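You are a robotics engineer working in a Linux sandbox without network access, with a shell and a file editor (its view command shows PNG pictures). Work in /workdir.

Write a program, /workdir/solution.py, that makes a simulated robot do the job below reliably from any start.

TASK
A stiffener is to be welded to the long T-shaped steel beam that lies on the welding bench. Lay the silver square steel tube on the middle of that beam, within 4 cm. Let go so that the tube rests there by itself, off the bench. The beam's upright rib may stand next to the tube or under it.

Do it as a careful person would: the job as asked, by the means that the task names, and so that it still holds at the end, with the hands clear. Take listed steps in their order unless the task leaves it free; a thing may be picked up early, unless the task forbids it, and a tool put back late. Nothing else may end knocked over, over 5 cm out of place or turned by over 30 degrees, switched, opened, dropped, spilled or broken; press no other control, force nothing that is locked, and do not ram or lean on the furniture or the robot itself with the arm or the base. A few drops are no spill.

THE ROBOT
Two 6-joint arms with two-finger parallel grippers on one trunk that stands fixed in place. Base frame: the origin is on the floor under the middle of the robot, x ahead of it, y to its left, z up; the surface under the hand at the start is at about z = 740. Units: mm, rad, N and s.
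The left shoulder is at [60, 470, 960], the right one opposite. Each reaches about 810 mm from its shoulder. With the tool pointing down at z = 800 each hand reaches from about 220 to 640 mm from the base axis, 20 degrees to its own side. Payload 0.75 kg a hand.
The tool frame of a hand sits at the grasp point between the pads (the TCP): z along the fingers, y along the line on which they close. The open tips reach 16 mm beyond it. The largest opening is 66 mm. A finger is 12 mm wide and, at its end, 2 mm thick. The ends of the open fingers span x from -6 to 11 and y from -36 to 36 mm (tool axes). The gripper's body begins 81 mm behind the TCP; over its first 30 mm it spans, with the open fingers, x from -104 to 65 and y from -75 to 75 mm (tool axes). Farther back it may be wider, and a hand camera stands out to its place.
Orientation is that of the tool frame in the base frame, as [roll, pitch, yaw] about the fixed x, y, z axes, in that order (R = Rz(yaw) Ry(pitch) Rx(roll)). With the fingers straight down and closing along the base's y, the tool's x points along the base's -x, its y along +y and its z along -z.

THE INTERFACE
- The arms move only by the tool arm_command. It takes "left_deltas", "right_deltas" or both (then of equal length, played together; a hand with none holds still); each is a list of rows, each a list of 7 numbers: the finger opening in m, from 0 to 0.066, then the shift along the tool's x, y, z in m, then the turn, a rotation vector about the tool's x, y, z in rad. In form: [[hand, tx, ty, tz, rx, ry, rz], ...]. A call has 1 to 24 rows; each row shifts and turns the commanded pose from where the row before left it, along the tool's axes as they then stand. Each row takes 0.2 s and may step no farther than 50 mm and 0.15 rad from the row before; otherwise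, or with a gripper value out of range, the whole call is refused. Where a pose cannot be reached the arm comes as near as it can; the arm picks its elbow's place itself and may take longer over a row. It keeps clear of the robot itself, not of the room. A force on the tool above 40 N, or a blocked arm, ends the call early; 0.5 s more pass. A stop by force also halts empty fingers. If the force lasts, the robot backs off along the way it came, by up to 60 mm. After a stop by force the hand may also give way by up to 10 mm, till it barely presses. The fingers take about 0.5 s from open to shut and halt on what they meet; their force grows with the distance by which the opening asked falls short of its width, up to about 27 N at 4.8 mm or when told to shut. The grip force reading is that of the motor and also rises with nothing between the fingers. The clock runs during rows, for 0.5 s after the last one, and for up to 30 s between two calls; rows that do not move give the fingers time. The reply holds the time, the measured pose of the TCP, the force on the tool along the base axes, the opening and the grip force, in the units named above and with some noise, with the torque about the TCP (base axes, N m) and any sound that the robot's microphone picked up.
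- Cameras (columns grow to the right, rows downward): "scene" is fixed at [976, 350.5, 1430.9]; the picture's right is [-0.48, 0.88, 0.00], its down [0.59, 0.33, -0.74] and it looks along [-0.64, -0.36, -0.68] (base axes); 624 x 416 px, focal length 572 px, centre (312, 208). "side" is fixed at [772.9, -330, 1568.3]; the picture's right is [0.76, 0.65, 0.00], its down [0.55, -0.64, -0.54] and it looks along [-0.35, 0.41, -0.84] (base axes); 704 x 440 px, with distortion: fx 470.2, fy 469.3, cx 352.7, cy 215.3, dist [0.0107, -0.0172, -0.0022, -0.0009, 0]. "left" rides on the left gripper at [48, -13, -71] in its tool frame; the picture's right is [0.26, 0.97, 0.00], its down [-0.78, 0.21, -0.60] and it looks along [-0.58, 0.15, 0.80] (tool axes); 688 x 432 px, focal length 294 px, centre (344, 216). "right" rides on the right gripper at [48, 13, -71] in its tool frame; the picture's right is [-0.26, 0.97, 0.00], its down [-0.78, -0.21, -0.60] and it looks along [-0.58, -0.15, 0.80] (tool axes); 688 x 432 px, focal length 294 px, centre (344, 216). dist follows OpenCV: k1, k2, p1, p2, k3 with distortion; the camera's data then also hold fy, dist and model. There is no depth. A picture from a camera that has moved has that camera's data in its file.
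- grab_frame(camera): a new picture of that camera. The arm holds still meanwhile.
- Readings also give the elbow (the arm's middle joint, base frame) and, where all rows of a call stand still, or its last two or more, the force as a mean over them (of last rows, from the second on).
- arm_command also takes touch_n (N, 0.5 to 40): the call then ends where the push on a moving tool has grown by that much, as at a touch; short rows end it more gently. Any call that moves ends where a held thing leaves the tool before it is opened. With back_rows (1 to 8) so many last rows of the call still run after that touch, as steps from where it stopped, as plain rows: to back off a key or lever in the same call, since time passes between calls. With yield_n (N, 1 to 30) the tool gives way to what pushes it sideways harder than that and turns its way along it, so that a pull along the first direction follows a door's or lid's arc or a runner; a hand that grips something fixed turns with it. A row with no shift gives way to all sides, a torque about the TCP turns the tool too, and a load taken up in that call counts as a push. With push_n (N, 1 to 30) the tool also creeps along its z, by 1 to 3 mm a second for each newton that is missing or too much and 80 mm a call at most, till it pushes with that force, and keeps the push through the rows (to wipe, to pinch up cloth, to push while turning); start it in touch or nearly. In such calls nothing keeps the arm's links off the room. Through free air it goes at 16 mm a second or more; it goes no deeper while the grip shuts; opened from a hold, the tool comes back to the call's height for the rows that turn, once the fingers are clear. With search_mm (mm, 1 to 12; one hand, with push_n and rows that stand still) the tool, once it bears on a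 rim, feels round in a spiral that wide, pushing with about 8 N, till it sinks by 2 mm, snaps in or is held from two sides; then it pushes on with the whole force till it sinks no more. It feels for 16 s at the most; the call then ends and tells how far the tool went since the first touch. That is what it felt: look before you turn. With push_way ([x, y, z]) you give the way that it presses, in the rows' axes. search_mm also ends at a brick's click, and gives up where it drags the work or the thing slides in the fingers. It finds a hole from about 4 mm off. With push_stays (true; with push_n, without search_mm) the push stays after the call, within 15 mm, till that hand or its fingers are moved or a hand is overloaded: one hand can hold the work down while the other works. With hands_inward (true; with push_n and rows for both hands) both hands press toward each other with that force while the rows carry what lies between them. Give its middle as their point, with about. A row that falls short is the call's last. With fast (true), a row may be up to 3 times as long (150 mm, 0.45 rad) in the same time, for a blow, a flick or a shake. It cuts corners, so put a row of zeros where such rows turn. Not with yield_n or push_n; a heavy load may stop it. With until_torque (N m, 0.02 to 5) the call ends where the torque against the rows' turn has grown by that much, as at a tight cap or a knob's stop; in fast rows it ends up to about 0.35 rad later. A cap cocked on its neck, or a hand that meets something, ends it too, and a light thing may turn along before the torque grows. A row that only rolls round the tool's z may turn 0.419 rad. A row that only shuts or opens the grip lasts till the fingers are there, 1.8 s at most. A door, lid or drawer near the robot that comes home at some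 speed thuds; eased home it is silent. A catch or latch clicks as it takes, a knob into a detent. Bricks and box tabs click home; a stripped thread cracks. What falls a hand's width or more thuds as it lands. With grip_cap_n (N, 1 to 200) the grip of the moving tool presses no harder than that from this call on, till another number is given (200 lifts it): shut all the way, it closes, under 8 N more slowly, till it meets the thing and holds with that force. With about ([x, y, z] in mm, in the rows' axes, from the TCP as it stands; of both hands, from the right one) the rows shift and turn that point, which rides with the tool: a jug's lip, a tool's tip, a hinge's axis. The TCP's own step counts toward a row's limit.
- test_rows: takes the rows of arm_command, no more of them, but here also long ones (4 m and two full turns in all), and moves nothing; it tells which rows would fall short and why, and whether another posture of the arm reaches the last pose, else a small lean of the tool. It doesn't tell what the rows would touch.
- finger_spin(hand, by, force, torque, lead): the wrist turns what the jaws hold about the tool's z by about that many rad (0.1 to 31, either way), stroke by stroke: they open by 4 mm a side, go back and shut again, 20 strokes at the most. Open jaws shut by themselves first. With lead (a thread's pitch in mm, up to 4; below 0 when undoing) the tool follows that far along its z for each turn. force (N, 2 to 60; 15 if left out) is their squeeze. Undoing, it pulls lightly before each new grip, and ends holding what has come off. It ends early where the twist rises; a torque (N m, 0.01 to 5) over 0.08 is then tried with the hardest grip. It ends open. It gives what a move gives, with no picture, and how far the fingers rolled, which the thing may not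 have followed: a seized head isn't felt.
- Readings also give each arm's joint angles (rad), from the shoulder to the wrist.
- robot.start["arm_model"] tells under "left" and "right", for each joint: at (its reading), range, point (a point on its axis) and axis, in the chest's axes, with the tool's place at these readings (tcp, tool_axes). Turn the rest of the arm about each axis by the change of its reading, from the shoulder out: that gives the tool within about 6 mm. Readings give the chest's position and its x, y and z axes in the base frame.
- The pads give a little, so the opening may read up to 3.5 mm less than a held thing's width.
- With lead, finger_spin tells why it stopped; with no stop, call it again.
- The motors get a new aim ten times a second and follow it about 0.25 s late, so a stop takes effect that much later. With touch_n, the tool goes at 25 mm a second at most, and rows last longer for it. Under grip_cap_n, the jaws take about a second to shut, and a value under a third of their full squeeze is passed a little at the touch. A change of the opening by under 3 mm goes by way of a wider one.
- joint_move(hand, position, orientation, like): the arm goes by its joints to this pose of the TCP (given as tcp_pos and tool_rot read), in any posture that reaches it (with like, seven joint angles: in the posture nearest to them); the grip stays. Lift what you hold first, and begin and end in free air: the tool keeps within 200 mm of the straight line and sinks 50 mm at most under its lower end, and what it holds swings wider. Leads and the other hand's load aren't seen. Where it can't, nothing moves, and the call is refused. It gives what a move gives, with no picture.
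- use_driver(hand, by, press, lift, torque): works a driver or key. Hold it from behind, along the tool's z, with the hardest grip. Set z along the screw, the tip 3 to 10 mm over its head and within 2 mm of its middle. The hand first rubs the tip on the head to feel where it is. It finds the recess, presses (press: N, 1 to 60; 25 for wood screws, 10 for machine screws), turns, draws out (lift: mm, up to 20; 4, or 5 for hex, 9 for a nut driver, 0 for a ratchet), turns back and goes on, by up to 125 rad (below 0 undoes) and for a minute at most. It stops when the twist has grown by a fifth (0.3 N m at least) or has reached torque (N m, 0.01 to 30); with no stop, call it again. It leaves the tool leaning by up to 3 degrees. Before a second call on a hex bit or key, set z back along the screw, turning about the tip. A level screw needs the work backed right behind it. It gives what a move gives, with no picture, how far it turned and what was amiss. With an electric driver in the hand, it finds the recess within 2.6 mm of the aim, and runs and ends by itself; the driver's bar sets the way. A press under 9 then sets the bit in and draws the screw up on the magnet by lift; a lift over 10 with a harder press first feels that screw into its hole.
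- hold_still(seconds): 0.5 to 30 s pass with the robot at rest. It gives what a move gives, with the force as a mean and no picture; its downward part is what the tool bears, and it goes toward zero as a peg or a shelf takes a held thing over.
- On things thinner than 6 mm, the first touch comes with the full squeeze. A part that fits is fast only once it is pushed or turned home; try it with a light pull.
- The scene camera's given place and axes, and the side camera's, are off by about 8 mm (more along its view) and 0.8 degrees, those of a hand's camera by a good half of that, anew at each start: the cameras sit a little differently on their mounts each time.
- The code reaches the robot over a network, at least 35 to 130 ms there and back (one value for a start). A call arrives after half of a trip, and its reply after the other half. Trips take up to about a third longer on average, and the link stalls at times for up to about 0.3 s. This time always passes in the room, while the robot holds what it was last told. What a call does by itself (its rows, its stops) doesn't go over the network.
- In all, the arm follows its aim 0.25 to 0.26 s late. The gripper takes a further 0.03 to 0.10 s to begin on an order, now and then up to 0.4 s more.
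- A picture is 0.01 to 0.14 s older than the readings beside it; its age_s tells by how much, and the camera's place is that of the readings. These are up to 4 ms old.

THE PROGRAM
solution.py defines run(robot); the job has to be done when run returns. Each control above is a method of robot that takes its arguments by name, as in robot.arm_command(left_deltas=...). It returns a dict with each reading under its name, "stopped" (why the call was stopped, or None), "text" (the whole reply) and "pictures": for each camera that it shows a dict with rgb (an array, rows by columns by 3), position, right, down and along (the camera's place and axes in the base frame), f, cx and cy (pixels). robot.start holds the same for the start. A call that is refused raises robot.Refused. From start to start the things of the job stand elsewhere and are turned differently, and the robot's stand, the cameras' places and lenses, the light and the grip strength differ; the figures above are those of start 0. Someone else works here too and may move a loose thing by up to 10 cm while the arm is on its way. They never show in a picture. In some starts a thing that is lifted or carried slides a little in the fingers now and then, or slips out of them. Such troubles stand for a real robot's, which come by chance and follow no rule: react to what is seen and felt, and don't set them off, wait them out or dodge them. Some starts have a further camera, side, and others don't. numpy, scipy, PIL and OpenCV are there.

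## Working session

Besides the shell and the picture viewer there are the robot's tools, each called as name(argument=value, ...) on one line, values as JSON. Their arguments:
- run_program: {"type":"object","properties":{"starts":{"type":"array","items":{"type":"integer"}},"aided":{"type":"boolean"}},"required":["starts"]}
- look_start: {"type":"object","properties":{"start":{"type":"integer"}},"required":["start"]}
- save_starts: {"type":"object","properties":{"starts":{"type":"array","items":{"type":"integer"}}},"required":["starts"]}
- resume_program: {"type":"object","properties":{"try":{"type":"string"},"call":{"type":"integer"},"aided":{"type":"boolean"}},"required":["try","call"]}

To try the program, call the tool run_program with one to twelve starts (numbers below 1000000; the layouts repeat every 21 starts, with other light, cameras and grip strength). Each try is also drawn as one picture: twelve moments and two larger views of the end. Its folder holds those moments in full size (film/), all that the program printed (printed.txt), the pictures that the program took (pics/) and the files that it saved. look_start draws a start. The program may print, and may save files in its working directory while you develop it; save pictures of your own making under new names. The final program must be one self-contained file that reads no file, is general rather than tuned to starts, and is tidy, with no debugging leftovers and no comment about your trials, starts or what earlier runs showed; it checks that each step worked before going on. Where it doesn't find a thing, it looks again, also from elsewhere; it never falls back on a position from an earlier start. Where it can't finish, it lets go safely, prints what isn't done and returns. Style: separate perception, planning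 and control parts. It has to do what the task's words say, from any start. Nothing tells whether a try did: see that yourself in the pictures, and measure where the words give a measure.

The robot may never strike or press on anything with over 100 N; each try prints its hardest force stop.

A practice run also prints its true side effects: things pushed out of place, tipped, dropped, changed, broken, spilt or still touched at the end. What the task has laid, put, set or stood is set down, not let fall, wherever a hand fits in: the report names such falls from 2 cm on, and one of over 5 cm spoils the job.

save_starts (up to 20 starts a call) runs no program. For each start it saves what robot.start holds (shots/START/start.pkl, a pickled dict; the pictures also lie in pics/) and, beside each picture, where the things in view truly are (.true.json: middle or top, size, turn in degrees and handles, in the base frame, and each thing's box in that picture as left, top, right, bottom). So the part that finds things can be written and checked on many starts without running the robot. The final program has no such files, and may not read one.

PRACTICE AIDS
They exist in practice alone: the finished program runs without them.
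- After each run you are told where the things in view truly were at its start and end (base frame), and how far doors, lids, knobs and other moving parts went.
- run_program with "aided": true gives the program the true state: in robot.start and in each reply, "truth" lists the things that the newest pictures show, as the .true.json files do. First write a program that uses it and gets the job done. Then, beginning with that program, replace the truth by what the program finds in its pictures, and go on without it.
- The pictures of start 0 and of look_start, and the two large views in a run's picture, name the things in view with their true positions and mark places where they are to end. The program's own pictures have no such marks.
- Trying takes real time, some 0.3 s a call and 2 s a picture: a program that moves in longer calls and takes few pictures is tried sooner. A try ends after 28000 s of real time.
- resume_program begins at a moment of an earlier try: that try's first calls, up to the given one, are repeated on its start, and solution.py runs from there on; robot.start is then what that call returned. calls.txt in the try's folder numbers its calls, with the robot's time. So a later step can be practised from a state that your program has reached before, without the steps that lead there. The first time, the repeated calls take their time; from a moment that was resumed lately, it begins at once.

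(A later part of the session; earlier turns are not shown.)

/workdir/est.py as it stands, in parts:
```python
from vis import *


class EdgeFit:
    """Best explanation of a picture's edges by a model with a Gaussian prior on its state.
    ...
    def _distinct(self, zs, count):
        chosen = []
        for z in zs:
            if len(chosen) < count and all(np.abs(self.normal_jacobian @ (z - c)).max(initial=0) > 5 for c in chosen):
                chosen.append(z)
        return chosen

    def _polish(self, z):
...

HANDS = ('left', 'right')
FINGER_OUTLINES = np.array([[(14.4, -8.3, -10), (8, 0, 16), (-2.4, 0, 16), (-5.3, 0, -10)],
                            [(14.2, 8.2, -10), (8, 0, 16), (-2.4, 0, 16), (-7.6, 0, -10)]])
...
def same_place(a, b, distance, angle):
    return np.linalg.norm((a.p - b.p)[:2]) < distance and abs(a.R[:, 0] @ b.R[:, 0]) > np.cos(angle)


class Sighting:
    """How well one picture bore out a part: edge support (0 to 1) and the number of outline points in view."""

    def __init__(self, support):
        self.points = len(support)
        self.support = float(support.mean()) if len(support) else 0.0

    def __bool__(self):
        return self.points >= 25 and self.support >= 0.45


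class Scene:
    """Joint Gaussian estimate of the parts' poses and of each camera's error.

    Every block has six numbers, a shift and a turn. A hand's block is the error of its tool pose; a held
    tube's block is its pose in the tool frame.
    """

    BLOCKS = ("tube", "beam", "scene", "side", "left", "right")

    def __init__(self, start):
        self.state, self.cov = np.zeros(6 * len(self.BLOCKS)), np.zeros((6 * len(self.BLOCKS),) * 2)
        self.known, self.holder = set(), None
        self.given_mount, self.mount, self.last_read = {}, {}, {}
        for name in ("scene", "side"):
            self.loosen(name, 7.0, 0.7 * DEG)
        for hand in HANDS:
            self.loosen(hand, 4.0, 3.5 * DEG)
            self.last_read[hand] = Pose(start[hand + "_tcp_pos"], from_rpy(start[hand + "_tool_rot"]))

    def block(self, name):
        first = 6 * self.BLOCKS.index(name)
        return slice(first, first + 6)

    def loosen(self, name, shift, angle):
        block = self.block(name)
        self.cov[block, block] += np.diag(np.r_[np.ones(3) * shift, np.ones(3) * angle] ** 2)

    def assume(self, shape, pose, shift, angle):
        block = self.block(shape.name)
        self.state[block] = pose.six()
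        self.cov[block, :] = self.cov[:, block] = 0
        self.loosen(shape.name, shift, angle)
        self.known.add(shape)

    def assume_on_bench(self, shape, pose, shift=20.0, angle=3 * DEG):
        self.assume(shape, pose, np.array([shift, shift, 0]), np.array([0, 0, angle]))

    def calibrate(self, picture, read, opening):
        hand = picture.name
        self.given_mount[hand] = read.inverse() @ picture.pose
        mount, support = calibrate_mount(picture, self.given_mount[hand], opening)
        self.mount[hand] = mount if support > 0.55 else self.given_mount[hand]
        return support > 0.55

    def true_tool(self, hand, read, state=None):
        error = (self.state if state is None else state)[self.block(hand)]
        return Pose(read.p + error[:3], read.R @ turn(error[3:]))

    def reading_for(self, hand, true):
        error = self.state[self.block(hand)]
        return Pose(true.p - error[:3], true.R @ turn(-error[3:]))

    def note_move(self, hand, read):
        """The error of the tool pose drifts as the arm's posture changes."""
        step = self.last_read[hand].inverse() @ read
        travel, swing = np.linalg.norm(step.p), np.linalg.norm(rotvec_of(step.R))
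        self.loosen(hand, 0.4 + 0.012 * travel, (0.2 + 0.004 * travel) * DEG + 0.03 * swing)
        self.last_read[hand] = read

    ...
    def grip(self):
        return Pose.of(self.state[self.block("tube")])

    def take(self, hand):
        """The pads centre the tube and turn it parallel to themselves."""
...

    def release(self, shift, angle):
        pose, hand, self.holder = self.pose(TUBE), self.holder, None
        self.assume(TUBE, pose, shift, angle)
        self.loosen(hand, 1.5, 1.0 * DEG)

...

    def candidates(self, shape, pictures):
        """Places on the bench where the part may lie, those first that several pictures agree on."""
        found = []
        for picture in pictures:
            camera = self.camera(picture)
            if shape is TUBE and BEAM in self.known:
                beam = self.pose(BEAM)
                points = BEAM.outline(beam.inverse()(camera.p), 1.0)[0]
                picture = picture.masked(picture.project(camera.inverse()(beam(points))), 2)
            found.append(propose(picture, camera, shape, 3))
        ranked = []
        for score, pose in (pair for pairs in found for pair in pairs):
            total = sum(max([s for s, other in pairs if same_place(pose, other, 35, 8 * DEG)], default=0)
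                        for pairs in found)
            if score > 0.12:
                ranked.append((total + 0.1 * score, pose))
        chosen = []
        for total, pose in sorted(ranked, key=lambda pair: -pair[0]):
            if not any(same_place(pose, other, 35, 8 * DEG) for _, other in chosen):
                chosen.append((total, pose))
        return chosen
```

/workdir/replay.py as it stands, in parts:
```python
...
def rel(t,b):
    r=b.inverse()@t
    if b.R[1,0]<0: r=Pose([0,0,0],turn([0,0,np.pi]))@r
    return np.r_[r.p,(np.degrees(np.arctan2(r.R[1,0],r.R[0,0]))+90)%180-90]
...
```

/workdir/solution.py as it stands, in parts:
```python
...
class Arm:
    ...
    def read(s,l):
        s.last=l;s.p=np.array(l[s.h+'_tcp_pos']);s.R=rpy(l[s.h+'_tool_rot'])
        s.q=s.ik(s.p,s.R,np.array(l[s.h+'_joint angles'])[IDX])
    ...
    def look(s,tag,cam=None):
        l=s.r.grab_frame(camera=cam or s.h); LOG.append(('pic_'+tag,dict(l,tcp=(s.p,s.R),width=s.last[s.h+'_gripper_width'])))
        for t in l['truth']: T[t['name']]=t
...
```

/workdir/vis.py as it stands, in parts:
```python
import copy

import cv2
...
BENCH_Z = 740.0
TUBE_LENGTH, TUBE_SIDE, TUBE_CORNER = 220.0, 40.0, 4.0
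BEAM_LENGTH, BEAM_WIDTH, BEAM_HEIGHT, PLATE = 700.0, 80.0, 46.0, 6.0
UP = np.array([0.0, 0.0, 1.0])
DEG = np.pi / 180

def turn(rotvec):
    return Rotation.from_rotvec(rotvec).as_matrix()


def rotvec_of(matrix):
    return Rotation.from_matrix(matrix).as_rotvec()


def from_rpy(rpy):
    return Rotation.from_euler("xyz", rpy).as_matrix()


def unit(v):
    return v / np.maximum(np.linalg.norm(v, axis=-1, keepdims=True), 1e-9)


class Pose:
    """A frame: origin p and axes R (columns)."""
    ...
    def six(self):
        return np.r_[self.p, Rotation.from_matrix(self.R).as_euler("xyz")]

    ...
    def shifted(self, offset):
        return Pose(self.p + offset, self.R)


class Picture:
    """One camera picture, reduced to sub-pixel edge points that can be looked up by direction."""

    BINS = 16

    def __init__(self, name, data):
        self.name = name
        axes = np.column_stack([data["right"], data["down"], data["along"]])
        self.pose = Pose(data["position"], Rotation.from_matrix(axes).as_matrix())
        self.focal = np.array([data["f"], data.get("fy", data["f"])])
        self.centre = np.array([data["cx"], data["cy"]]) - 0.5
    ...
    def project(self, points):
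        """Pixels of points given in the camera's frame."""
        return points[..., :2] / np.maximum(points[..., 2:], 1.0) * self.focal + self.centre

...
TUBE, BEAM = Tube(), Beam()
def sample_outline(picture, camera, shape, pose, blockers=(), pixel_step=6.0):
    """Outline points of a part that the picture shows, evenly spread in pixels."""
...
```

```bash
cd /workdir
cat > ctl.py <<'E'


# ------------------------------------------------------------------ planning

GRIP_DEPTH = 3.0          # TCP below the tube's top face
HOVER = 36.0              # TCP above that while lining up
CARRY_CLEARANCE = 13.0    # tube above the flange while it is carried
BESIDE = 85.0             # tube's middle from the rib's middle: before it moves over the flange,
SET_DOWN = 32.0           # when it is set down with a finger between it and the rib,
SEATED = (TUBE_SIDE + PLATE) / 2  # and when it lies against the rib
ALONG_TOLERANCE = 14.0
FULL_OPENING = 66.0
LEANS = np.array([10, 14, 18, 23, 28, 34]) * DEG


def level(point, way):
    """Frame at point with x along the horizontal part of way and z up."""
    x = unit(np.asarray(way, float) * [1, 1, 0])
    return Pose(point, np.column_stack([x, np.cross(UP, x), UP]))


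class Layout:
    """The tube's place relative to the beam, as seen from one shoulder.

    The beam's axis points to that shoulder's side, and outward is from the rib to the tube.
    """

    def __init__(self, tube, beam, shoulder):
        self.centre = beam.p
        self.axis = beam.R[:, 0] * np.copysign(1, beam.R[:, 0] @ (shoulder - beam.p))
        across = np.cross(UP, self.axis)
        self.outward = across * np.copysign(1, across @ (tube.p - beam.p))
        self.tube = level(tube.p, tube.R[:, 0] * np.copysign(1, tube.R[:, 0] @ self.axis))
        self.along = float(self.axis @ (tube.p - beam.p))
        self.out = float(self.outward @ (tube.p - beam.p))
        self.skew = float(np.arctan2(across @ self.tube.R[:, 0], self.axis @ self.tube.R[:, 0]))
        self.gap = self.out - SEATED

    def place(self, out, lift=0.0, along=0.0, skew=0.0):
        """Pose of a tube that is lift above the flange."""
        point = self.centre + self.outward * out + self.axis * along + UP * (PLATE + TUBE_SIDE / 2 + lift)
        return level(point, turn(UP * skew) @ self.axis)

    def can_be_seated(self):
        return abs(self.along) < ALONG_TOLERANCE and self.gap < 13.0 and abs(self.skew) < 8 * DEG

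    def is_done(self):
        return abs(self.along) < ALONG_TOLERANCE + 3 and self.gap < 4.0 and abs(self.skew) < 4 * DEG

    def pick_opening(self):
        """As wide as the room between the tube and the rib allows."""
        return float(np.clip(TUBE_SIDE + self.gap - 2.0, TUBE_SIDE + 5.0, FULL_OPENING))

    def carry_path(self):
        """Tube poses from here to beside the beam's middle that keep its corners off the rib."""
        path = []
        for share in (0.25, 0.5, 0.75, 1.0):
            skew = self.skew * (1 - share)
            span = (TUBE_LENGTH * abs(np.sin(skew)) + TUBE_SIDE * np.cos(skew)) / 2
            out = max(self.out + share * (BESIDE - self.out), span + 30.0)
            path.append(self.place(out, CARRY_CLEARANCE, self.along * (1 - share), skew))
        return path


def tool_at(tube, lean, height=0.0, back=0.0):
    """Tool pose that closes across a level tube frame; the wrist leans along the tube's x, to spare reach."""
    point = tube.p + UP * (TUBE_SIDE / 2 - GRIP_DEPTH + height) + tube.R[:, 0] * back
    return Pose(point, tube.R @ turn([0, lean, 0]) @ np.diag([1.0, -1.0, -1.0]))


def overview_of(tube, lean):
    """Tool pose from which the hand camera sees the whole tube and the beam."""
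    return tool_at(tube, lean, height=190.0, back=140.0)


def choose_hand(models, tube, beam, preferred):
    """The hand and the least lean with which the elbow stays bent, both at the tube and at the beam."""
    for least_bend in (0.7, 0.35):
        options = []
        for hand, model in models.items():
            layout = Layout(tube, beam, model.shoulder)
            for rank, lean in enumerate(LEANS):
                poses = [tool_at(frame, lean, height) for frame in (layout.tube, layout.place(SEATED))
                         for height in (0.0, HOVER)]
                if all(model.reaches(pose, least_bend) for pose in poses):
                    options.append((rank - 2 * (hand == preferred), np.linalg.norm(tube.p - model.shoulder), hand, lean))
                    break
        if options:
            return min(options)[2:]
    return None


class ArmModel:
    """Kinematics of one arm in the base frame."""

    ELBOW = 2

    def __init__(self, start, hand):
        model = start["arm_model"][hand]
        chest = Pose(start["chest position"], Rotation.from_matrix(np.transpose(start["chest axes"])).as_matrix())
        self.joints = [i for i, axis in enumerate(model["axis"]) if any(axis)]
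        self.home = np.array(model["at"])[self.joints]
        self.limits = np.array(model["range"])[self.joints]
        self.axes = unit(np.array(model["axis"])[self.joints]) @ chest.R.T
        self.pivots = chest(np.array(model["point"])[self.joints])
        self.tool = chest @ Pose(model["tcp"], Rotation.from_matrix(np.transpose(model["tool_axes"])).as_matrix())
        self.shoulder = self.pivots[1]

    def forward(self, angles):
        """Tool pose and Jacobian."""
        link, axes, pivots = Pose(np.zeros(3), np.eye(3)), [], []
        for axis, pivot, rotation in zip(self.axes, self.pivots, turn(self.axes * (angles - self.home)[:, None])):
            axes.append(link.R @ axis)
            pivots.append(link(pivot))
            link = link @ Pose(pivot - rotation @ pivot, rotation)
        tool = link @ self.tool
        return tool, np.hstack([np.cross(axes, tool.p - np.array(pivots)), axes]).T

    def inverse(self, pose, angles):
        """Joint angles for a pose, starting from the given ones; None if there are none near them."""
        for _ in range(40):
            tool, jacobian = self.forward(angles)
            error = np.r_[pose.p - tool.p, rotvec_of(pose.R @ tool.R.T)]
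            step = np.linalg.lstsq(jacobian, error, rcond=None)[0]
            if np.abs(step).max() < 1e-6:
                return angles if np.abs(error).max() < 1e-2 else None
            angles = angles + step * min(1.0, 0.25 / np.abs(step).max())
            angles[self.ELBOW] = max(angles[self.ELBOW], 0.1)
        return None

    def reaches(self, pose, least_bend=0.35):
        angles = self.inverse(pose, self.home)
        return (angles is not None and angles[self.ELBOW] > least_bend
                and (angles > self.limits[:, 0] + 0.05).all() and (angles < self.limits[:, 1] - 0.05).all())


# ------------------------------------------------------------------ control

class Setback(Exception):
    """A step did not work; the job goes on from a fresh look."""


class Arm:
    """Moves one arm along straight lines, in the frame of its own readings.

    Each joint trails its command by a load-dependent sag plus friction against its motion. The rows lead by
    both, and the sag is measured anew after each free move.
    """

    FRICTION = np.array([2.0, 24.0, 9.0, 1.0, 6.0, 1.5]) * 1e-3
    MAX_ROWS, MAX_SHIFT, MAX_TURN = 24, 48.0, 0.14

    def __init__(self, robot, hand):
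        self.robot, self.hand, self.model = robot, hand, ArmModel(robot.start, hand)
        self._read(robot.start)
        self.command, self.sag, self.asked_opening = self.angles.copy(), np.zeros(6), FULL_OPENING

    def _read(self, reply):
        self.pose = Pose(reply[self.hand + "_tcp_pos"], from_rpy(reply[self.hand + "_tool_rot"]))
        self.opening, self.stopped = reply[self.hand + "_gripper_width"], reply.get("stopped")
        rough = np.array(reply[self.hand + "_joint angles"])[self.model.joints]
        exact = self.model.inverse(self.pose, rough)
        self.angles = rough if exact is None else exact

    def _send(self, steps):
        rows = [[self.asked_opening / 1000, *map(float, step)] for step in steps]
        for first in range(0, len(rows), self.MAX_ROWS):
            self._read(self.robot.arm_command(**{self.hand + "_deltas": rows[first:first + self.MAX_ROWS]}))
            if self.stopped:
                self.command = self.angles + (0 if "measured" in self.stopped else self.sag)
                return

    def _joint_path(self, path, pace):
        angles, here = [self.angles], self.pose
        for there in path:
            swing = rotvec_of(here.R.T @ there.R)
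            count = int(np.ceil(max(np.linalg.norm(there.p - here.p) / pace, np.linalg.norm(swing) / 0.1, 1)))
            for share in np.arange(1, count + 1) / count:
                pose = Pose(here.p + share * (there.p - here.p), here.R @ turn(share * swing))
                angles.append(self.model.inverse(pose, angles[-1]))
                if angles[-1] is None:
                    raise Setback(f"the {self.hand} arm cannot reach {np.round(pose.p)}")
            here = there
        return angles

    def _steps(self, first, last):
        """Rows that take the commanded pose from one set of joint angles to another."""
        whole = self.model.forward(first)[0].inverse() @ self.model.forward(last)[0]
        count = int(max(np.linalg.norm(whole.p) / self.MAX_SHIFT, np.linalg.norm(rotvec_of(whole.R)) / self.MAX_TURN)) + 1
        poses = [self.model.forward(angles)[0] for angles in np.linspace(first, last, count + 1)]
        moves = [a.inverse() @ b for a, b in zip(poses, poses[1:])]
        return [np.r_[move.p / 1000, rotvec_of(move.R)] for move in moves]

    def move(self, *path, pace=30.0, free=True):
        """Goes through the poses at pace mm a row; free says that nothing is touched at the end."""
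        angles, steps, direction = self._joint_path(path, pace), [], np.zeros(6)
        for before, after in zip(angles, angles[1:]):
            moving = np.abs(after - before) > 7e-4
            direction = np.where(moving, np.sign(after - before), direction)
            command = np.where(moving, after + self.sag + self.FRICTION * direction, self.command + after - before)
            steps += self._steps(self.command, command)
            self.command = command
        self._send(steps)
        if free and not self.stopped:
            moved = (self.angles - angles[0]) * direction > 3e-3
            sag = np.clip(self.command - self.angles - self.FRICTION * direction, -0.09, 0.09)
            self.sag = np.where(moved, sag, self.sag)
        return self.pose.p - path[-1].p

    def set_opening(self, opening):
        self.asked_opening = opening
        self._send([np.zeros(6)])
        return self.opening


class Job:
    """The sequence: look, pick, carry low, set down on the flange, draw against the rib, check."""

    ATTEMPTS = 9

    def __init__(self, robot):
        self.robot, self.scene = robot, Scene(robot.start)
        self.arms = {hand: Arm(robot, hand) for hand in HANDS}
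        self.fixed_cameras = [name for name in robot.start["pictures"] if name not in HANDS]
        self.arm, self.lean, self.parked = None, LEANS[0], set()

    # looking

    def picture(self, name):
        return Picture(name, self.robot.grab_frame(camera=name)["pictures"][name])

    def hand_picture(self):
        return self.picture(self.arm.hand)

    def fixed_pictures(self):
        return [self.picture(name) for name in self.fixed_cameras]

    def layout(self):
        return Layout(self.scene.pose(TUBE), self.scene.pose(BEAM), self.arm.model.shoulder)

    def search(self, pictures):
        """Finds the parts that are not known, with the arms out of the way and from above if need be."""
        if self.scene.find_missing(pictures):
            return
        for arm in self.arms.values():
            self.park(arm)
        fixed = self.fixed_pictures()
        if self.scene.find_missing(fixed):
            return
        for hand, arm in self.arms.items():
            for viewpoint in search_poses(arm.model):
                self.parked.discard(hand)
                arm.move(viewpoint)
                if self.scene.find_missing([self.picture(hand)] + fixed):
                    return
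            self.park(arm)
        raise Setback("not found: " + ", ".join(s.name for s in (TUBE, BEAM) if s not in self.scene.known))

    def survey(self, pictures=None):
        """Ends with the working hand high over the tube, and both parts borne out by its camera."""
        for _ in range(4):
            if len(self.scene.known) < 2:
                self.search(pictures or self.fixed_pictures())
            self.take_position()
            picture = self.hand_picture()
            if self.scene.track(picture, (TUBE, BEAM)) == STILL:
                return
            pictures = [picture] + self.fixed_pictures() if len(self.scene.known) < 2 else None
        raise Setback("the hand camera does not bear out the tube and the beam")

    def expect_still(self, picture):
        if self.scene.track(picture, (TUBE, BEAM)) != STILL:
            raise Setback("the tube or the beam is not where it was")

    # moving

    def park(self, arm):
        if arm.hand not in self.parked:
            arm.move(*parking_path(arm.model, arm.pose))
            self.parked.add(arm.hand)

    def take_position(self):
        models = {hand: arm.model for hand, arm in self.arms.items()}
        choice = choose_hand(models, self.scene.pose(TUBE), self.scene.pose(BEAM), self.arm and self.arm.hand)
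        if choice is None:
            self.scene.reject(TUBE)
            raise Setback("no hand reaches both the tube and the beam's middle")
        hand, self.lean = choice
        for arm in self.arms.values():
            if arm.hand != hand:
                self.park(arm)
        self.arm = self.arms[hand]
        self.parked.discard(hand)
        self.go(overview_of(self.layout().tube, self.lean), within=(15.0, 20.0))

    def tool(self):
        return self.scene.true_tool(self.arm.hand, self.arm.pose)

    def move(self, *path, **options):
        """One move through true tool poses. Returns by how much the hand missed the last."""
        miss = self.arm.move(*[self.scene.reading_for(self.arm.hand, pose) for pose in path], **options)
        self.scene.note_move(self.arm.hand, self.arm.pose)
        if self.scene.holder and not self.holds_tube():
            raise Setback("the tube has slipped out of the fingers")
        return miss

    def go(self, *path, within=(2.5, 4.0), pace=30.0):
        """A move in free air, repeated till the hand is within these mm (across, up) of the last pose."""
        for _ in range(3):
            miss = self.move(*path, pace=pace)
            if np.linalg.norm(miss[:2]) < within[0] and abs(miss[2]) < within[1]:
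                return
            path = path[-1:]
        if np.linalg.norm(miss) > 2 * max(within) + 2:
            raise Setback(f"the hand stays {np.linalg.norm(miss):.0f} mm off its aim")

    def holds_tube(self):
        return TUBE_SIDE - 5 < self.arm.opening < TUBE_SIDE + 4

    def holding(self, tube):
        """The tool pose that brings the held tube to this pose."""
        return tube @ self.scene.grip().inverse()

    def line_up(self, aim, across):
        """Hovers at aim() and corrects by the hand camera till the fingers are in line."""
        for attempt in range(4):
            self.go(aim(), within=(4.0, 6.0) if attempt == 0 else (across, 6.0))
            self.expect_still(self.hand_picture())
            miss = aim().inverse()(self.tool().p)
            if abs(miss[1]) < across and np.linalg.norm(miss) < 9.0:
                return

    # steps

    def pick(self):
        opening = self.layout().pick_opening()
        if abs(self.arm.opening - opening) > 1.5:
            self.arm.set_opening(opening)
        room = (opening - TUBE_SIDE) / 2
        self.line_up(lambda: tool_at(self.layout().tube, self.lean, HOVER), max(1.5, room / 3))
        for _ in range(3):
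            self.move(tool_at(self.layout().tube, self.lean), pace=8.0)
            self.expect_still(self.hand_picture())
            miss = self.layout().tube.inverse()(self.tool().p) - [0, 0, TUBE_SIDE / 2 - GRIP_DEPTH]
            if abs(miss[0]) < 5.0 and abs(miss[1]) < max(3.0, room / 2) and abs(miss[2]) < 3.0:
                break
            if miss[2] > 10.0:
                raise Setback("the fingers did not get down beside the tube")
        self.arm.set_opening(0.0)
        if not self.holds_tube():
            self.arm.set_opening(opening)
            self.scene.disturb(TUBE)
            raise Setback("the fingers did not close on the tube")
        self.scene.take(self.arm.hand)

    def check_load(self, also_from_afar=False):
        """Looks at the held tube and the beam. Returns whether both are as they were."""
        picture = self.hand_picture()
        states = [self.scene.track(picture, (TUBE, BEAM))]
        if TUBE not in self.scene.known:
            raise Setback("the tube does not show in the fingers")
        if also_from_afar or BEAM not in self.scene.known:
            fixed = self.fixed_pictures()
            if BEAM in self.scene.known:
                states += [self.scene.track(other, (BEAM,), may_be_hidden=True) for other in fixed]
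            elif not self.scene.find_missing(fixed + [picture]):
                raise Setback("the beam is not to be found")
        seat = self.scene.grip().inverse()
        if TUBE_SIDE / 2 - seat.p[2] < GRIP_DEPTH - 11.0 or abs(seat.p[0]) > 30.0:
            raise Setback("the tube is poorly held")
        return all(state == STILL for state in states)

    def carry(self):
        """Brings the tube low over the bench to just above its place on the flange."""
        layout = self.layout()
        lifted = layout.place(layout.out, CARRY_CLEARANCE, layout.along, layout.skew)
        self.go(self.holding(lifted), within=(8.0, 5.0), pace=8.0)
        self.check_load()
        for _ in range(4):
            self.go(*map(self.holding, self.layout().carry_path()), within=(6.0, 4.0), pace=15.0)
            if self.check_load(also_from_afar=True) and self.move_over_flange():
                return
        raise Setback("the tube does not line up with the beam")

    def move_over_flange(self):
        for _ in range(4):
            self.go(self.holding(self.layout().place(SET_DOWN, CARRY_CLEARANCE)), pace=10.0)
            still, layout = self.check_load(), self.layout()
            if abs(layout.out - SET_DOWN) < 2.5 and abs(layout.along) < 6.0 and abs(layout.skew) < 1.5 * DEG and still:
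                return True
            if abs(layout.along) > 25.0 or layout.out > BESIDE:
                break
        return False

    def lower_onto(self, resting):
        """Lowers the held tube till what is under it stops the hand. Returns whether it did."""
        for press in (7.0, 12.0, 18.0):
            miss = self.move(self.holding(resting.shifted(-UP * press)), pace=4.0, free=False)
            if miss[2] > 0.5 * press:
                return True
        return False

    def open_and_rise(self, sideways=0.0):
        """Opens no wider than fits between the tube and the rib, and draws the fingers straight up."""
        self.arm.set_opening(TUBE_SIDE + 5.0)
        self.scene.release()
        self.move(self.tool().shifted(UP * HOVER + sideways), pace=8.0)

    def set_down(self):
        layout = self.layout()
        if not self.lower_onto(layout.place(SET_DOWN)):
            raise Setback("the flange does not take the tube")
        self.open_and_rise(sideways=-layout.outward)

    def seat(self):
        """Takes the tube and the rib between the fingers, which draws the tube against the rib."""
        def astride(height):
            layout = self.layout()
            return tool_at(layout.place(SEATED - PLATE / 2 + layout.gap / 2 + 0.7, along=layout.along), self.lean, height)

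        if self.arm.opening < FULL_OPENING - 2:
            self.arm.set_opening(FULL_OPENING)
        self.line_up(lambda: astride(HOVER - 6.0), 1.8)
        if not self.layout().can_be_seated():
            raise Setback("the tube is not in place on the flange")
        miss = self.move(astride(4.0), pace=5.0, free=False)
        self.scene.disturb(TUBE)
        if miss[2] > 8.0:
            raise Setback("the fingers did not get down astride the tube and the rib")
        gap = self.layout().gap
        width = self.arm.set_opening(0.0)
        self.arm.set_opening(FULL_OPENING)
        if abs(width - 2 * SEATED) > 2.5:
            raise Setback(f"the fingers closed to {width:.0f} mm, which is not the tube and the rib")
        self.scene.nudge(TUBE, -self.layout().outward * gap)
        self.move(self.tool().shifted(UP * 2 * HOVER), pace=12.0)

    def let_go(self):
        """Sets down whatever is held right where it is, and raises the hand."""
        if self.arm is None:
            return
        if self.scene.holder:
            if self.holds_tube():
                tube = self.scene.pose(TUBE)
                with contextlib.suppress(Setback):
                    self.lower_onto(level([*tube.p[:2], TUBE.rest_z], tube.R[:, 0]))
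            if self.holds_tube():
                self.open_and_rise()
            else:
                self.scene.release(dropped=True)
        rise = BENCH_Z + 150.0 - self.arm.pose.p[2]
        if rise > 0:
            here = self.tool()
            self.move(here.shifted(UP * min(rise, HOVER)), here.shifted(UP * rise + here.R[:, 0] * [0.4, 0.4, 0] * rise),
                      pace=15.0)
        if self.arm.opening < FULL_OPENING - 2:
            self.arm.set_opening(FULL_OPENING)

    def work(self):
        """Returns None when the job is done, else what is amiss."""
        pictures = [Picture(name, data) for name, data in self.robot.start["pictures"].items()]
        for picture in pictures:
            if picture.name in HANDS:
                self.scene.calibrate(picture, self.arms[picture.name].pose, self.arms[picture.name].opening)
        amiss = "the tube is not against the rib at the beam's middle"
        for attempt in range(self.ATTEMPTS + 1):
            try:
                self.survey(pictures if attempt == 0 else None)
                if self.layout().is_done():
                    return None
                if attempt == self.ATTEMPTS:
                    break
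                if not self.layout().can_be_seated():
                    self.pick()
                    self.carry()
                    self.set_down()
                self.seat()
            except (Setback, self.robot.Refused) as setback:
                amiss = str(setback)
                print("Setback:", amiss)
                with contextlib.suppress(Setback, self.robot.Refused):
                    self.let_go()
        return amiss


def run(robot):
    job = Job(robot)
    amiss = job.work()
    if amiss:
        print("Not done: the tube is not known to rest on the beam's middle;", amiss)
    else:
        layout = job.layout()
        print(f"Done: the tube rests on the flange, {layout.out:.0f} mm beside the rib's middle "
              f"and {abs(layout.along):.0f} mm along from the beam's middle.")
E
python - <<'E'
v=open('vis.py').read();e=open('est.py').read();c=open('ctl.py').read()
v=v.replace("import copy\n",'''"""Lays the square steel tube on the middle of the T-beam's flange, against the rib.

Perception fits edge models of the two parts to the pictures and estimates the errors of the cameras and of
the hands along with them. Planning turns the parts' poses into tool poses. Control moves the soft arms and
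checks each step. Units are mm and rad.
"""
import contextlib
import copy
''',1)
v=v.replace("UP = np.array([0.0","HANDS = (\"left\", \"right\")\nUP = np.array([0.0")
v=v.replace("\n\ndef turn(","\n\n# ------------------------------------------------------------------ geometry\n\ndef turn(",1)
v=v.replace("\n\nclass Picture:","\n\n# ------------------------------------------------------------------ perception\n\nclass Picture:",1)
e=e.replace("from vis import *\n","").replace("HANDS = ('left', 'right')\n","")
a=e.index("    def release(");b=e.index("    def candidates(")
e=e[:a]+'''    def release(self, dropped=False):
        pose, hand, self.holder = self.pose(TUBE), self.holder, None
        self.loosen(hand, 1.5, 1.0 * DEG)
        if dropped:
            self.assume(TUBE, level([*pose.p[:2], TUBE.rest_z + PLATE / 2], pose.R[:, 0]),
                        np.array([15.0, 15.0, 3.0]), np.array([7.0, 1.5, 7.0]) * DEG)
        else:
            self.assume(TUBE, pose, 2.5, np.array([3.0, 1.5, 1.5]) * DEG)
        if BEAM in self.known:
            self.disturb(BEAM)

    def disturb(self, shape):
        """The part has been touched and may have shifted a little."""
        shift, angle = ([3.0, 3.0, 1.0], [2.0, 0.5, 1.5]) if shape is TUBE else ([1.5, 1.5, 0], [0, 0, 0.2])
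        self.loosen(shape.name, np.array(shift), np.array(angle) * DEG)

    def nudge(self, shape, offset):
        self.state[self.block(shape.name)][:3] += offset
        self.disturb(BEAM)

    def reject(self, shape):
        self.rejected.append((shape, self.pose(shape)))
        self.known.discard(shape)

    def _fit(self, picture, shapes, extra_cov=0.0):
        """Fits the parts to a picture without changing the estimate. Returns the fit and the parts it saw."""
        def model(state):
            camera, poses = self.camera(picture, state), {s: self.pose(s, state) for s in self.known}
            samples = [sample_outline(picture, camera, s, poses[s], [p for p in poses.items() if p[0] is not s])
                       for s in shapes]

            def in_camera(other):
                back = self.camera(picture, other).inverse()
                return np.vstack([(back @ self.pose(s, other))(sample[0]) for s, sample in zip(shapes, samples)])

            numbers = np.concatenate([sample[2] + 100 * i for i, sample in enumerate(samples)])
            return (lambda other: picture.project(in_camera(other)), np.vstack([sample[1] for sample in samples]),
                    numbers, picture.focal[0] / in_camera(state)[:, 2])

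        fit = EdgeFit(picture, model, self.state, self.cov + extra_cov)
        supports = [fit.support[fit.numbers // 100 == i] for i in range(len(shapes))]
        return fit, {s for s, support in zip(shapes, supports) if len(support) >= 25 and support.mean() >= 0.5}

    def _moved_cov(self, shape):
        """Spread of a part that someone has shifted or that has slid in the fingers."""
        if shape is TUBE and self.holder:
            axes, shift, angle = np.eye(3), [15.0, 0.5, 7.0], [1.0, 8.0, 1.0]
        else:
            axes, shift, angle = self.pose(shape).R, [45.0, 8.0, 0.0], [0.0, 0.0, 700.0 / shape.length]
        cov, first = np.zeros_like(self.cov), self.block(shape.name).start
        cov[first:first + 3, first:first + 3] = axes @ np.diag(shift) ** 2 @ axes.T
        cov[first + 3:first + 6, first + 3:first + 6] = np.diag(np.array(angle) * DEG) ** 2
        return cov

    def track(self, picture, shapes, may_be_hidden=False):
        """Updates the estimate from a new picture; tells whether the parts are STILL, MOVED or LOST."""
        self._prepare(picture)
        if self.holder:
            self.loosen("tube", np.array([0.5, 0, 0.7]), np.array([0, 0.6, 0]) * DEG)
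        fit, seen = self._fit(picture, shapes)
        result, bar = STILL, fit.merit + self.CHANGE_MARGIN
        for shape in shapes:
            other, other_seen = self._fit(picture, shapes, self._moved_cov(shape))
            ends = np.array([[-1, 0, 0], [1, 0, 0]]) * shape.length / 2
            change = np.abs(self.pose(shape, other.mean)(ends) - self.pose(shape, fit.mean)(ends)).max()
            if other.merit > bar and shape in other_seen:
                fit, seen, bar, result = other, other_seen, other.merit, MOVED if change > 5.0 else result
        if seen == set(shapes):
            self.state, self.cov = fit.mean, fit.cov
            return result
        if may_be_hidden:
            return STILL
        self.known -= set(shapes) - seen
        return LOST

    def _prepare(self, picture):
        if picture.name in HANDS:
            self.note_move(picture.name, picture.pose @ self.given_mount[picture.name].inverse())

    def find_missing(self, pictures):
        """Searches the pictures for the parts that are not known. Returns whether both are known then."""
        for shape in (BEAM, TUBE):
            for pose in [] if shape in self.known else self.candidates(shape, pictures)[:4]:
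                self.assume_on_bench(shape, pose)
                if any([self._confirm(picture, shape) for picture in pictures]):
                    break
                self.known.discard(shape)
            if shape not in self.known:
                return False
        return True

    def _confirm(self, picture, shape):
        self._prepare(picture)
        fit, seen = self._fit(picture, (shape,))
        if seen:
            self.state, self.cov = fit.mean, fit.cov
        return bool(seen)

'''+e[b:]
a=e.index("class Sighting:");b=e.index("class Scene:")
e=e[:a]+'STILL, MOVED, LOST = "still", "moved", "lost"\n\n\n'+e[b:]
e=e.replace('''"left", "right")

    def __init__(self, start):''','''"left", "right")
    CHANGE_MARGIN = 2.5

    def __init__(self, start):''')
e=e.replace("self.known, self.holder = set(), None","self.known, self.rejected, self.holder = set(), [], None")
e=e.replace("""        chosen = []
        for total, pose in sorted(ranked, key=lambda pair: -pair[0]):
            if not any(same_place(pose, other, 35, 8 * DEG) for _, other in chosen):
                chosen.append((total, pose))
        return chosen
""","""        chosen, rejected = [], [pose for other, pose in self.rejected if other is shape]
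        for _, pose in sorted(ranked, key=lambda pair: -pair[0]):
            if not any(same_place(pose, other, 35, 8 * DEG) for other in chosen + rejected):
                chosen.append(pose)
        return chosen
""")
lv=c[c.index("def level("):c.index("class Layout:")]
c=c.replace(lv,"")
v=v.replace("# ------------------------------------------------------------------ perception",lv+"# ------------------------------------------------------------------ perception")
c=c.replace("def choose_hand(",'''def parking_path(model, pose):
    """Up, then back to the arm's own side."""
    raised = Pose([*pose.p[:2], max(pose.p[2], BENCH_Z + 220.0)], pose.R)
    return raised, Pose([300.0, np.copysign(330.0, model.shoulder[1]), BENCH_Z + 340.0], model.tool.R)


def search_poses(model):
    """Tool poses from which a hand camera sweeps its side of the bench."""
    side = np.sign(model.shoulder[1])
    spots = [level([x, side * y, TUBE.rest_z], [0, side, 0]) for x, y in ((330, 200), (480, 200), (480, 0), (330, 0))]
    return [pose for pose in (overview_of(spot, LEANS[0]) for spot in spots) if model.reaches(pose)]


def choose_hand(''')
open('solution.py','w').write(v+e+c)
E
python -c "import solution"; wc -l solution.py
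cat > devwrap.py <<'E'


# ---- dev wrapper
import pickle as _pk, builtins as _b, time as _t
np.set_printoptions(suppress=True,precision=1,linewidth=220)
_F=open('out.txt','w');_LOG=[];_T={}
def dbg(*a): _b.print(*a,file=_F,flush=True)
def print(*a): dbg('PRINT',*a);_b.print(*a)
_J=[None]
def _truth():
    if 'box tube' not in _T: return ''
    t,b=_T['box tube'],_T['tee beam'];return f"T {t['centre']} {t['yaw']} {t['tilt']} B {b['centre'][:2]} {b['yaw']}".replace('.0','')
_send=Arm._send
def _s(self,steps):
    r=self.robot
    _send(self,steps)
    if self.stopped: dbg('   STOP',self.stopped)
Arm._send=_s
_rd=Arm._read
def _r(self,reply):
    _rd(self,reply);self.reply=reply
    for t in reply.get('truth',[]): _T[t['name']]=t
Arm._read=_r
_mv=Arm.move
def _m(self,*p,**k):
    miss=_mv(self,*p,**k);f=sys._getframe(1);n=[]
    while f and f.f_code.co_name!='work' and len(n)<4: n.append(f.f_code.co_name);f=f.f_back
    dbg(f"  {self.reply['time']:5.1f} {self.hand[0]} {'<'.join(x for x in n if x not in('move','go')):28s}",p[-1].p,'miss',miss,'F',np.round(self.reply[self.hand+'_ft_force']),'w',self.opening,_truth());return miss
Arm.move=_m
_so=Arm.set_opening
def _o(self,o):
    w=_so(self,o);dbg(f"  {self.reply['time']:5.1f} opening {o:.0f} -> {w}");return w
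Arm.set_opening=_o
import sys
_ft=Scene._fit;_M=[]
def _f(self,picture,shapes,extra=0.0):
    fit,seen=_ft(self,picture,shapes,extra);_M.append(f"{fit.merit:.1f}["+' '.join(f"{s.name[0]}{fit.support[fit.numbers//100==i].mean() if (fit.numbers//100==i).any() else 0:.2f}/{(fit.numbers//100==i).sum()}" for i,s in enumerate(shapes))+']');return fit,seen
Scene._fit=_f
def _lay(self):
    if len(self.known)<2: return ''
    L=Layout(self.pose(TUBE),self.pose(BEAM),np.array([60,470,960.]));return f'along {L.along:.1f} out {L.out:.1f} skew {L.skew/DEG:.1f} z {L.tube.p[2]:.1f}'+(f' grip {self.grip().inverse().p} {self.grip().six()[4]/DEG:.1f}' if self.holder else '')
_tr=Scene.track
def _k(self,picture,*a,**k):
    _M.clear();r=_tr(self,picture,*a,**k);dbg('   track',picture.name,r,*_M,_lay(self));return r
Scene.track=_k
_fm=Scene.find_missing
def _g(self,pictures):
    _M.clear();r=_fm(self,pictures);dbg('   find',[p.name for p in pictures],r,*_M,_lay(self));return r
Scene.find_missing=_g
_ch=choose_hand
def choose_hand(*a):
    r=_ch(*a);dbg('   hand',r and (r[0],round(r[1]/DEG)));return r
E
cp solution.py main.py; cat > mk.sh <<'E'
#!/bin/bash
# mk.sh dev [extra]: solution.py = main.py + logging wrapper ; mk.sh final: solution.py = main.py
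cd /workdir; if [ "$1" = final ]; then cp main.py solution.py; else cat main.py devwrap.py $2 > solution.py; fi; python -c "import ast;ast.parse(open('solution.py').read())"
E
chmod +x mk.sh; ./mk.sh dev
```

```text
1161 solution.py
```

run_program(starts=[16,17], aided=true)

```text
start 16: the program ran to its end; ended at 81 s after 35 calls; force stops 0; side effects: none; picture: runs/007_start16/film.png
truly, at the start (base frame, mm): box tube middle [290.0, 50.0, 760.0], turned -70.0 degrees; tee beam middle [410.0, -50.0, 763.0], turned -90.0 degrees; wire brush middle [500.0, -279.0, 754.0], turned 94.0 degrees; gas nozzle middle [558.0, 231.0, 756.0], turned 50.0 degrees; bright steel plate middle [550.0, -10.0, 743.0], turned -90.0 degrees; dark steel plate middle [601.0, -10.0, 743.0], turned -90.0 degrees; torch trigger middle [526.0, 400.0, 756.0], turned to -0.0 degrees (shut 0.0, open 11.0); welding torch middle [524.0, 394.0, 756.0], turned 50.0 degrees; chipping hammer middle [682.0, 205.0, 753.0], turned 88.0 degrees
truly, at the end (base frame, mm): box tube middle [391.0, -48.0, 766.0], turned -90.0 degrees; tee beam middle [414.0, -46.0, 763.0], turned -90.0 degrees; wire brush middle [500.0, -279.0, 754.0], turned 94.0 degrees; bright steel plate middle [550.0, -10.0, 743.0], turned -90.0 degrees; dark steel plate middle [601.0, -10.0, 743.0], turned -90.0 degrees; thick steel plate middle [650.0, -310.0, 745.0], turned -93.0 degrees; welding torch middle [524.0, 394.0, 756.0], turned 50.0 degrees; torch trigger middle [526.0, 400.0, 756.0], turned to -0.0 degrees (shut 0.0, open 11.0); gas nozzle middle [558.0, 231.0, 756.0], turned 50.0 degrees
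truly, parts that move: torch trigger turns from 0 (shut) to 11 (open) degrees: -0 at the start, -0 to -0 on the way, -0 at the end
Setback: the tube or the beam is not where it was
Done: the tube rests on the flange, 24 mm beside the rib's middle and 9 mm along from the beam's middle.

start 17: the program ran to its end; ended at 144 s after 72 calls; force stops 0; side effects: none; picture: runs/007_start17/film.png
truly, at the start (base frame, mm): box tube middle [340.0, 100.0, 760.0], turned -70.0 degrees; tee beam middle [460.0, 0.0, 763.0], turned -90.0 degrees; wire brush middle [550.0, -229.0, 754.0], turned 94.0 degrees; gas nozzle middle [608.0, 281.0, 756.0], turned 50.0 degrees; bright steel plate middle [600.0, 40.0, 743.0], turned -90.0 degrees; welding torch middle [574.0, 444.0, 756.0], turned 50.0 degrees; torch trigger middle [576.0, 450.0, 756.0], turned to -0.0 degrees (shut 0.0, open 11.0); dark steel plate middle [651.0, 40.0, 743.0], turned -90.0 degrees; chipping hammer middle [732.0, 255.0, 753.0], turned 88.0 degrees
truly, at the end (base frame, mm): box tube middle [441.0, 2.0, 766.0], turned -90.0 degrees; tee beam middle [464.0, -3.0, 763.0], turned -90.0 degrees; bright steel plate middle [600.0, 40.0, 743.0], turned -90.0 degrees; gas nozzle middle [608.0, 281.0, 756.0], turned 50.0 degrees; dark steel plate middle [651.0, 40.0, 743.0], turned -90.0 degrees; chipping hammer middle [732.0, 255.0, 753.0], turned 88.0 degrees; torch trigger middle [576.0, 450.0, 756.0], turned to -0.0 degrees (shut 0.0, open 11.0); welding torch middle [574.0, 444.0, 756.0], turned 50.0 degrees; wire brush middle [550.0, -229.0, 754.0], turned 94.0 degrees
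truly, parts that move: torch trigger turns from 0 (shut) to 11 (open) degrees: -0 at the start, -0 to -0 on the way, -0 at the end; right bench drawer slides from 0 (shut) to 360 (open) mm: 0 at the start, 0 to 0 on the way, 0 at the end
Setback: the tube or the beam is not where it was
Setback: the tube or the beam is not where it was
Setback: the tube or the beam is not where it was
Setback: the fingers did not get down astride the tube and the rib
Done: the tube rests on the flange, 25 mm beside the rib's middle and 14 mm along from the beam's middle.
```

```bash
cd /workdir && ls && cat mk.sh && cat devwrap.py && wc -l main.py && ls runs
```

```text
aided.py
ctl.py
devwrap.py
est.py
fingers.py
fingers2.py
kin.py
lib.py
main.py
mk.sh
mont.py
pics
replay.py
runs
shots
solution.py
start0
t1.py
t2.py
vis.py
#!/bin/bash
# mk.sh dev [extra]: solution.py = main.py + logging wrapper ; mk.sh final: solution.py = main.py
cd /workdir; if [ "$1" = final ]; then cp main.py solution.py; else cat main.py devwrap.py $2 > solution.py; fi; python -c "import ast;ast.parse(open('solution.py').read())"


# ---- dev wrapper
import pickle as _pk, builtins as _b, time as _t
np.set_printoptions(suppress=True,precision=1,linewidth=220)
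_F=open('out.txt','w');_LOG=[];_T={}
def dbg(*a): _b.print(*a,file=_F,flush=True)
def print(*a): dbg('PRINT',*a);_b.print(*a)
_J=[None]
def _truth():
    if 'box tube' not in _T: return ''
    t,b=_T['box tube'],_T['tee beam'];return f"T {t['centre']} {t['yaw']} {t['tilt']} B {b['centre'][:2]} {b['yaw']}".replace('.0','')
_send=Arm._send
def _s(self,steps):
    r=self.robot
    _send(self,steps)
    if self.stopped: dbg('   STOP',self.stopped)
Arm._send=_s
_rd=Arm._read
def _r(self,reply):
    _rd(self,reply);self.reply=reply
    for t in reply.get('truth',[]): _T[t['name']]=t
Arm._read=_r
_mv=Arm.move
def _m(self,*p,**k):
    miss=_mv(self,*p,**k);f=sys._getframe(1);n=[]
    while f and f.f_code.co_name!='work' and len(n)<4: n.append(f.f_code.co_name);f=f.f_back
    dbg(f"  {self.reply['time']:5.1f} {self.hand[0]} {'<'.join(x for x in n if x not in('move','go')):28s}",p[-1].p,'miss',miss,'F',np.round(self.reply[self.hand+'_ft_force']),'w',self.opening,_truth());return miss
Arm.move=_m
_so=Arm.set_opening
def _o(self,o):
    w=_so(self,o);dbg(f"  {self.reply['time']:5.1f} opening {o:.0f} -> {w}");return w
Arm.set_opening=_o
import sys
_ft=Scene._fit;_M=[]
def _f(self,picture,shapes,extra=0.0):
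    fit,seen=_ft(self,picture,shapes,extra);_M.append(f"{fit.merit:.1f}["+' '.join(f"{s.name[0]}{fit.support[fit.numbers//100==i].mean() if (fit.numbers//100==i).any() else 0:.2f}/{(fit.numbers//100==i).sum()}" for i,s in enumerate(shapes))+']');return fit,seen
Scene._fit=_f
def _lay(self):
    if len(self.known)<2: return ''
    L=Layout(self.pose(TUBE),self.pose(BEAM),np.array([60,470,960.]));return f'along {L.along:.1f} out {L.out:.1f} skew {L.skew/DEG:.1f} z {L.tube.p[2]:.1f}'+(f' grip {self.grip().inverse().p} {self.grip().six()[4]/DEG:.1f}' if self.holder else '')
_tr=Scene.track
def _k(self,picture,*a,**k):
    _M.clear();r=_tr(self,picture,*a,**k);dbg('   track',picture.name,r,*_M,_lay(self));return r
Scene.track=_k
_fm=Scene.find_missing
def _g(self,pictures):
    _M.clear();r=_fm(self,pictures);dbg('   find',[p.name for p in pictures],r,*_M,_lay(self));return r
Scene.find_missing=_g
_ch=choose_hand
def choose_hand(*a):
    r=_ch(*a);dbg('   hand',r and (r[0],round(r[1]/DEG)));return r
1161 main.py
003_start0
004_start0
005_start1
005_start2
005_start3
006_start10
006_start11
006_start12
006_start13
006_start14
006_start15
006_start4
006_start5
006_start6
006_start7
006_start8
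006_start9
007_start16
007_start17
```

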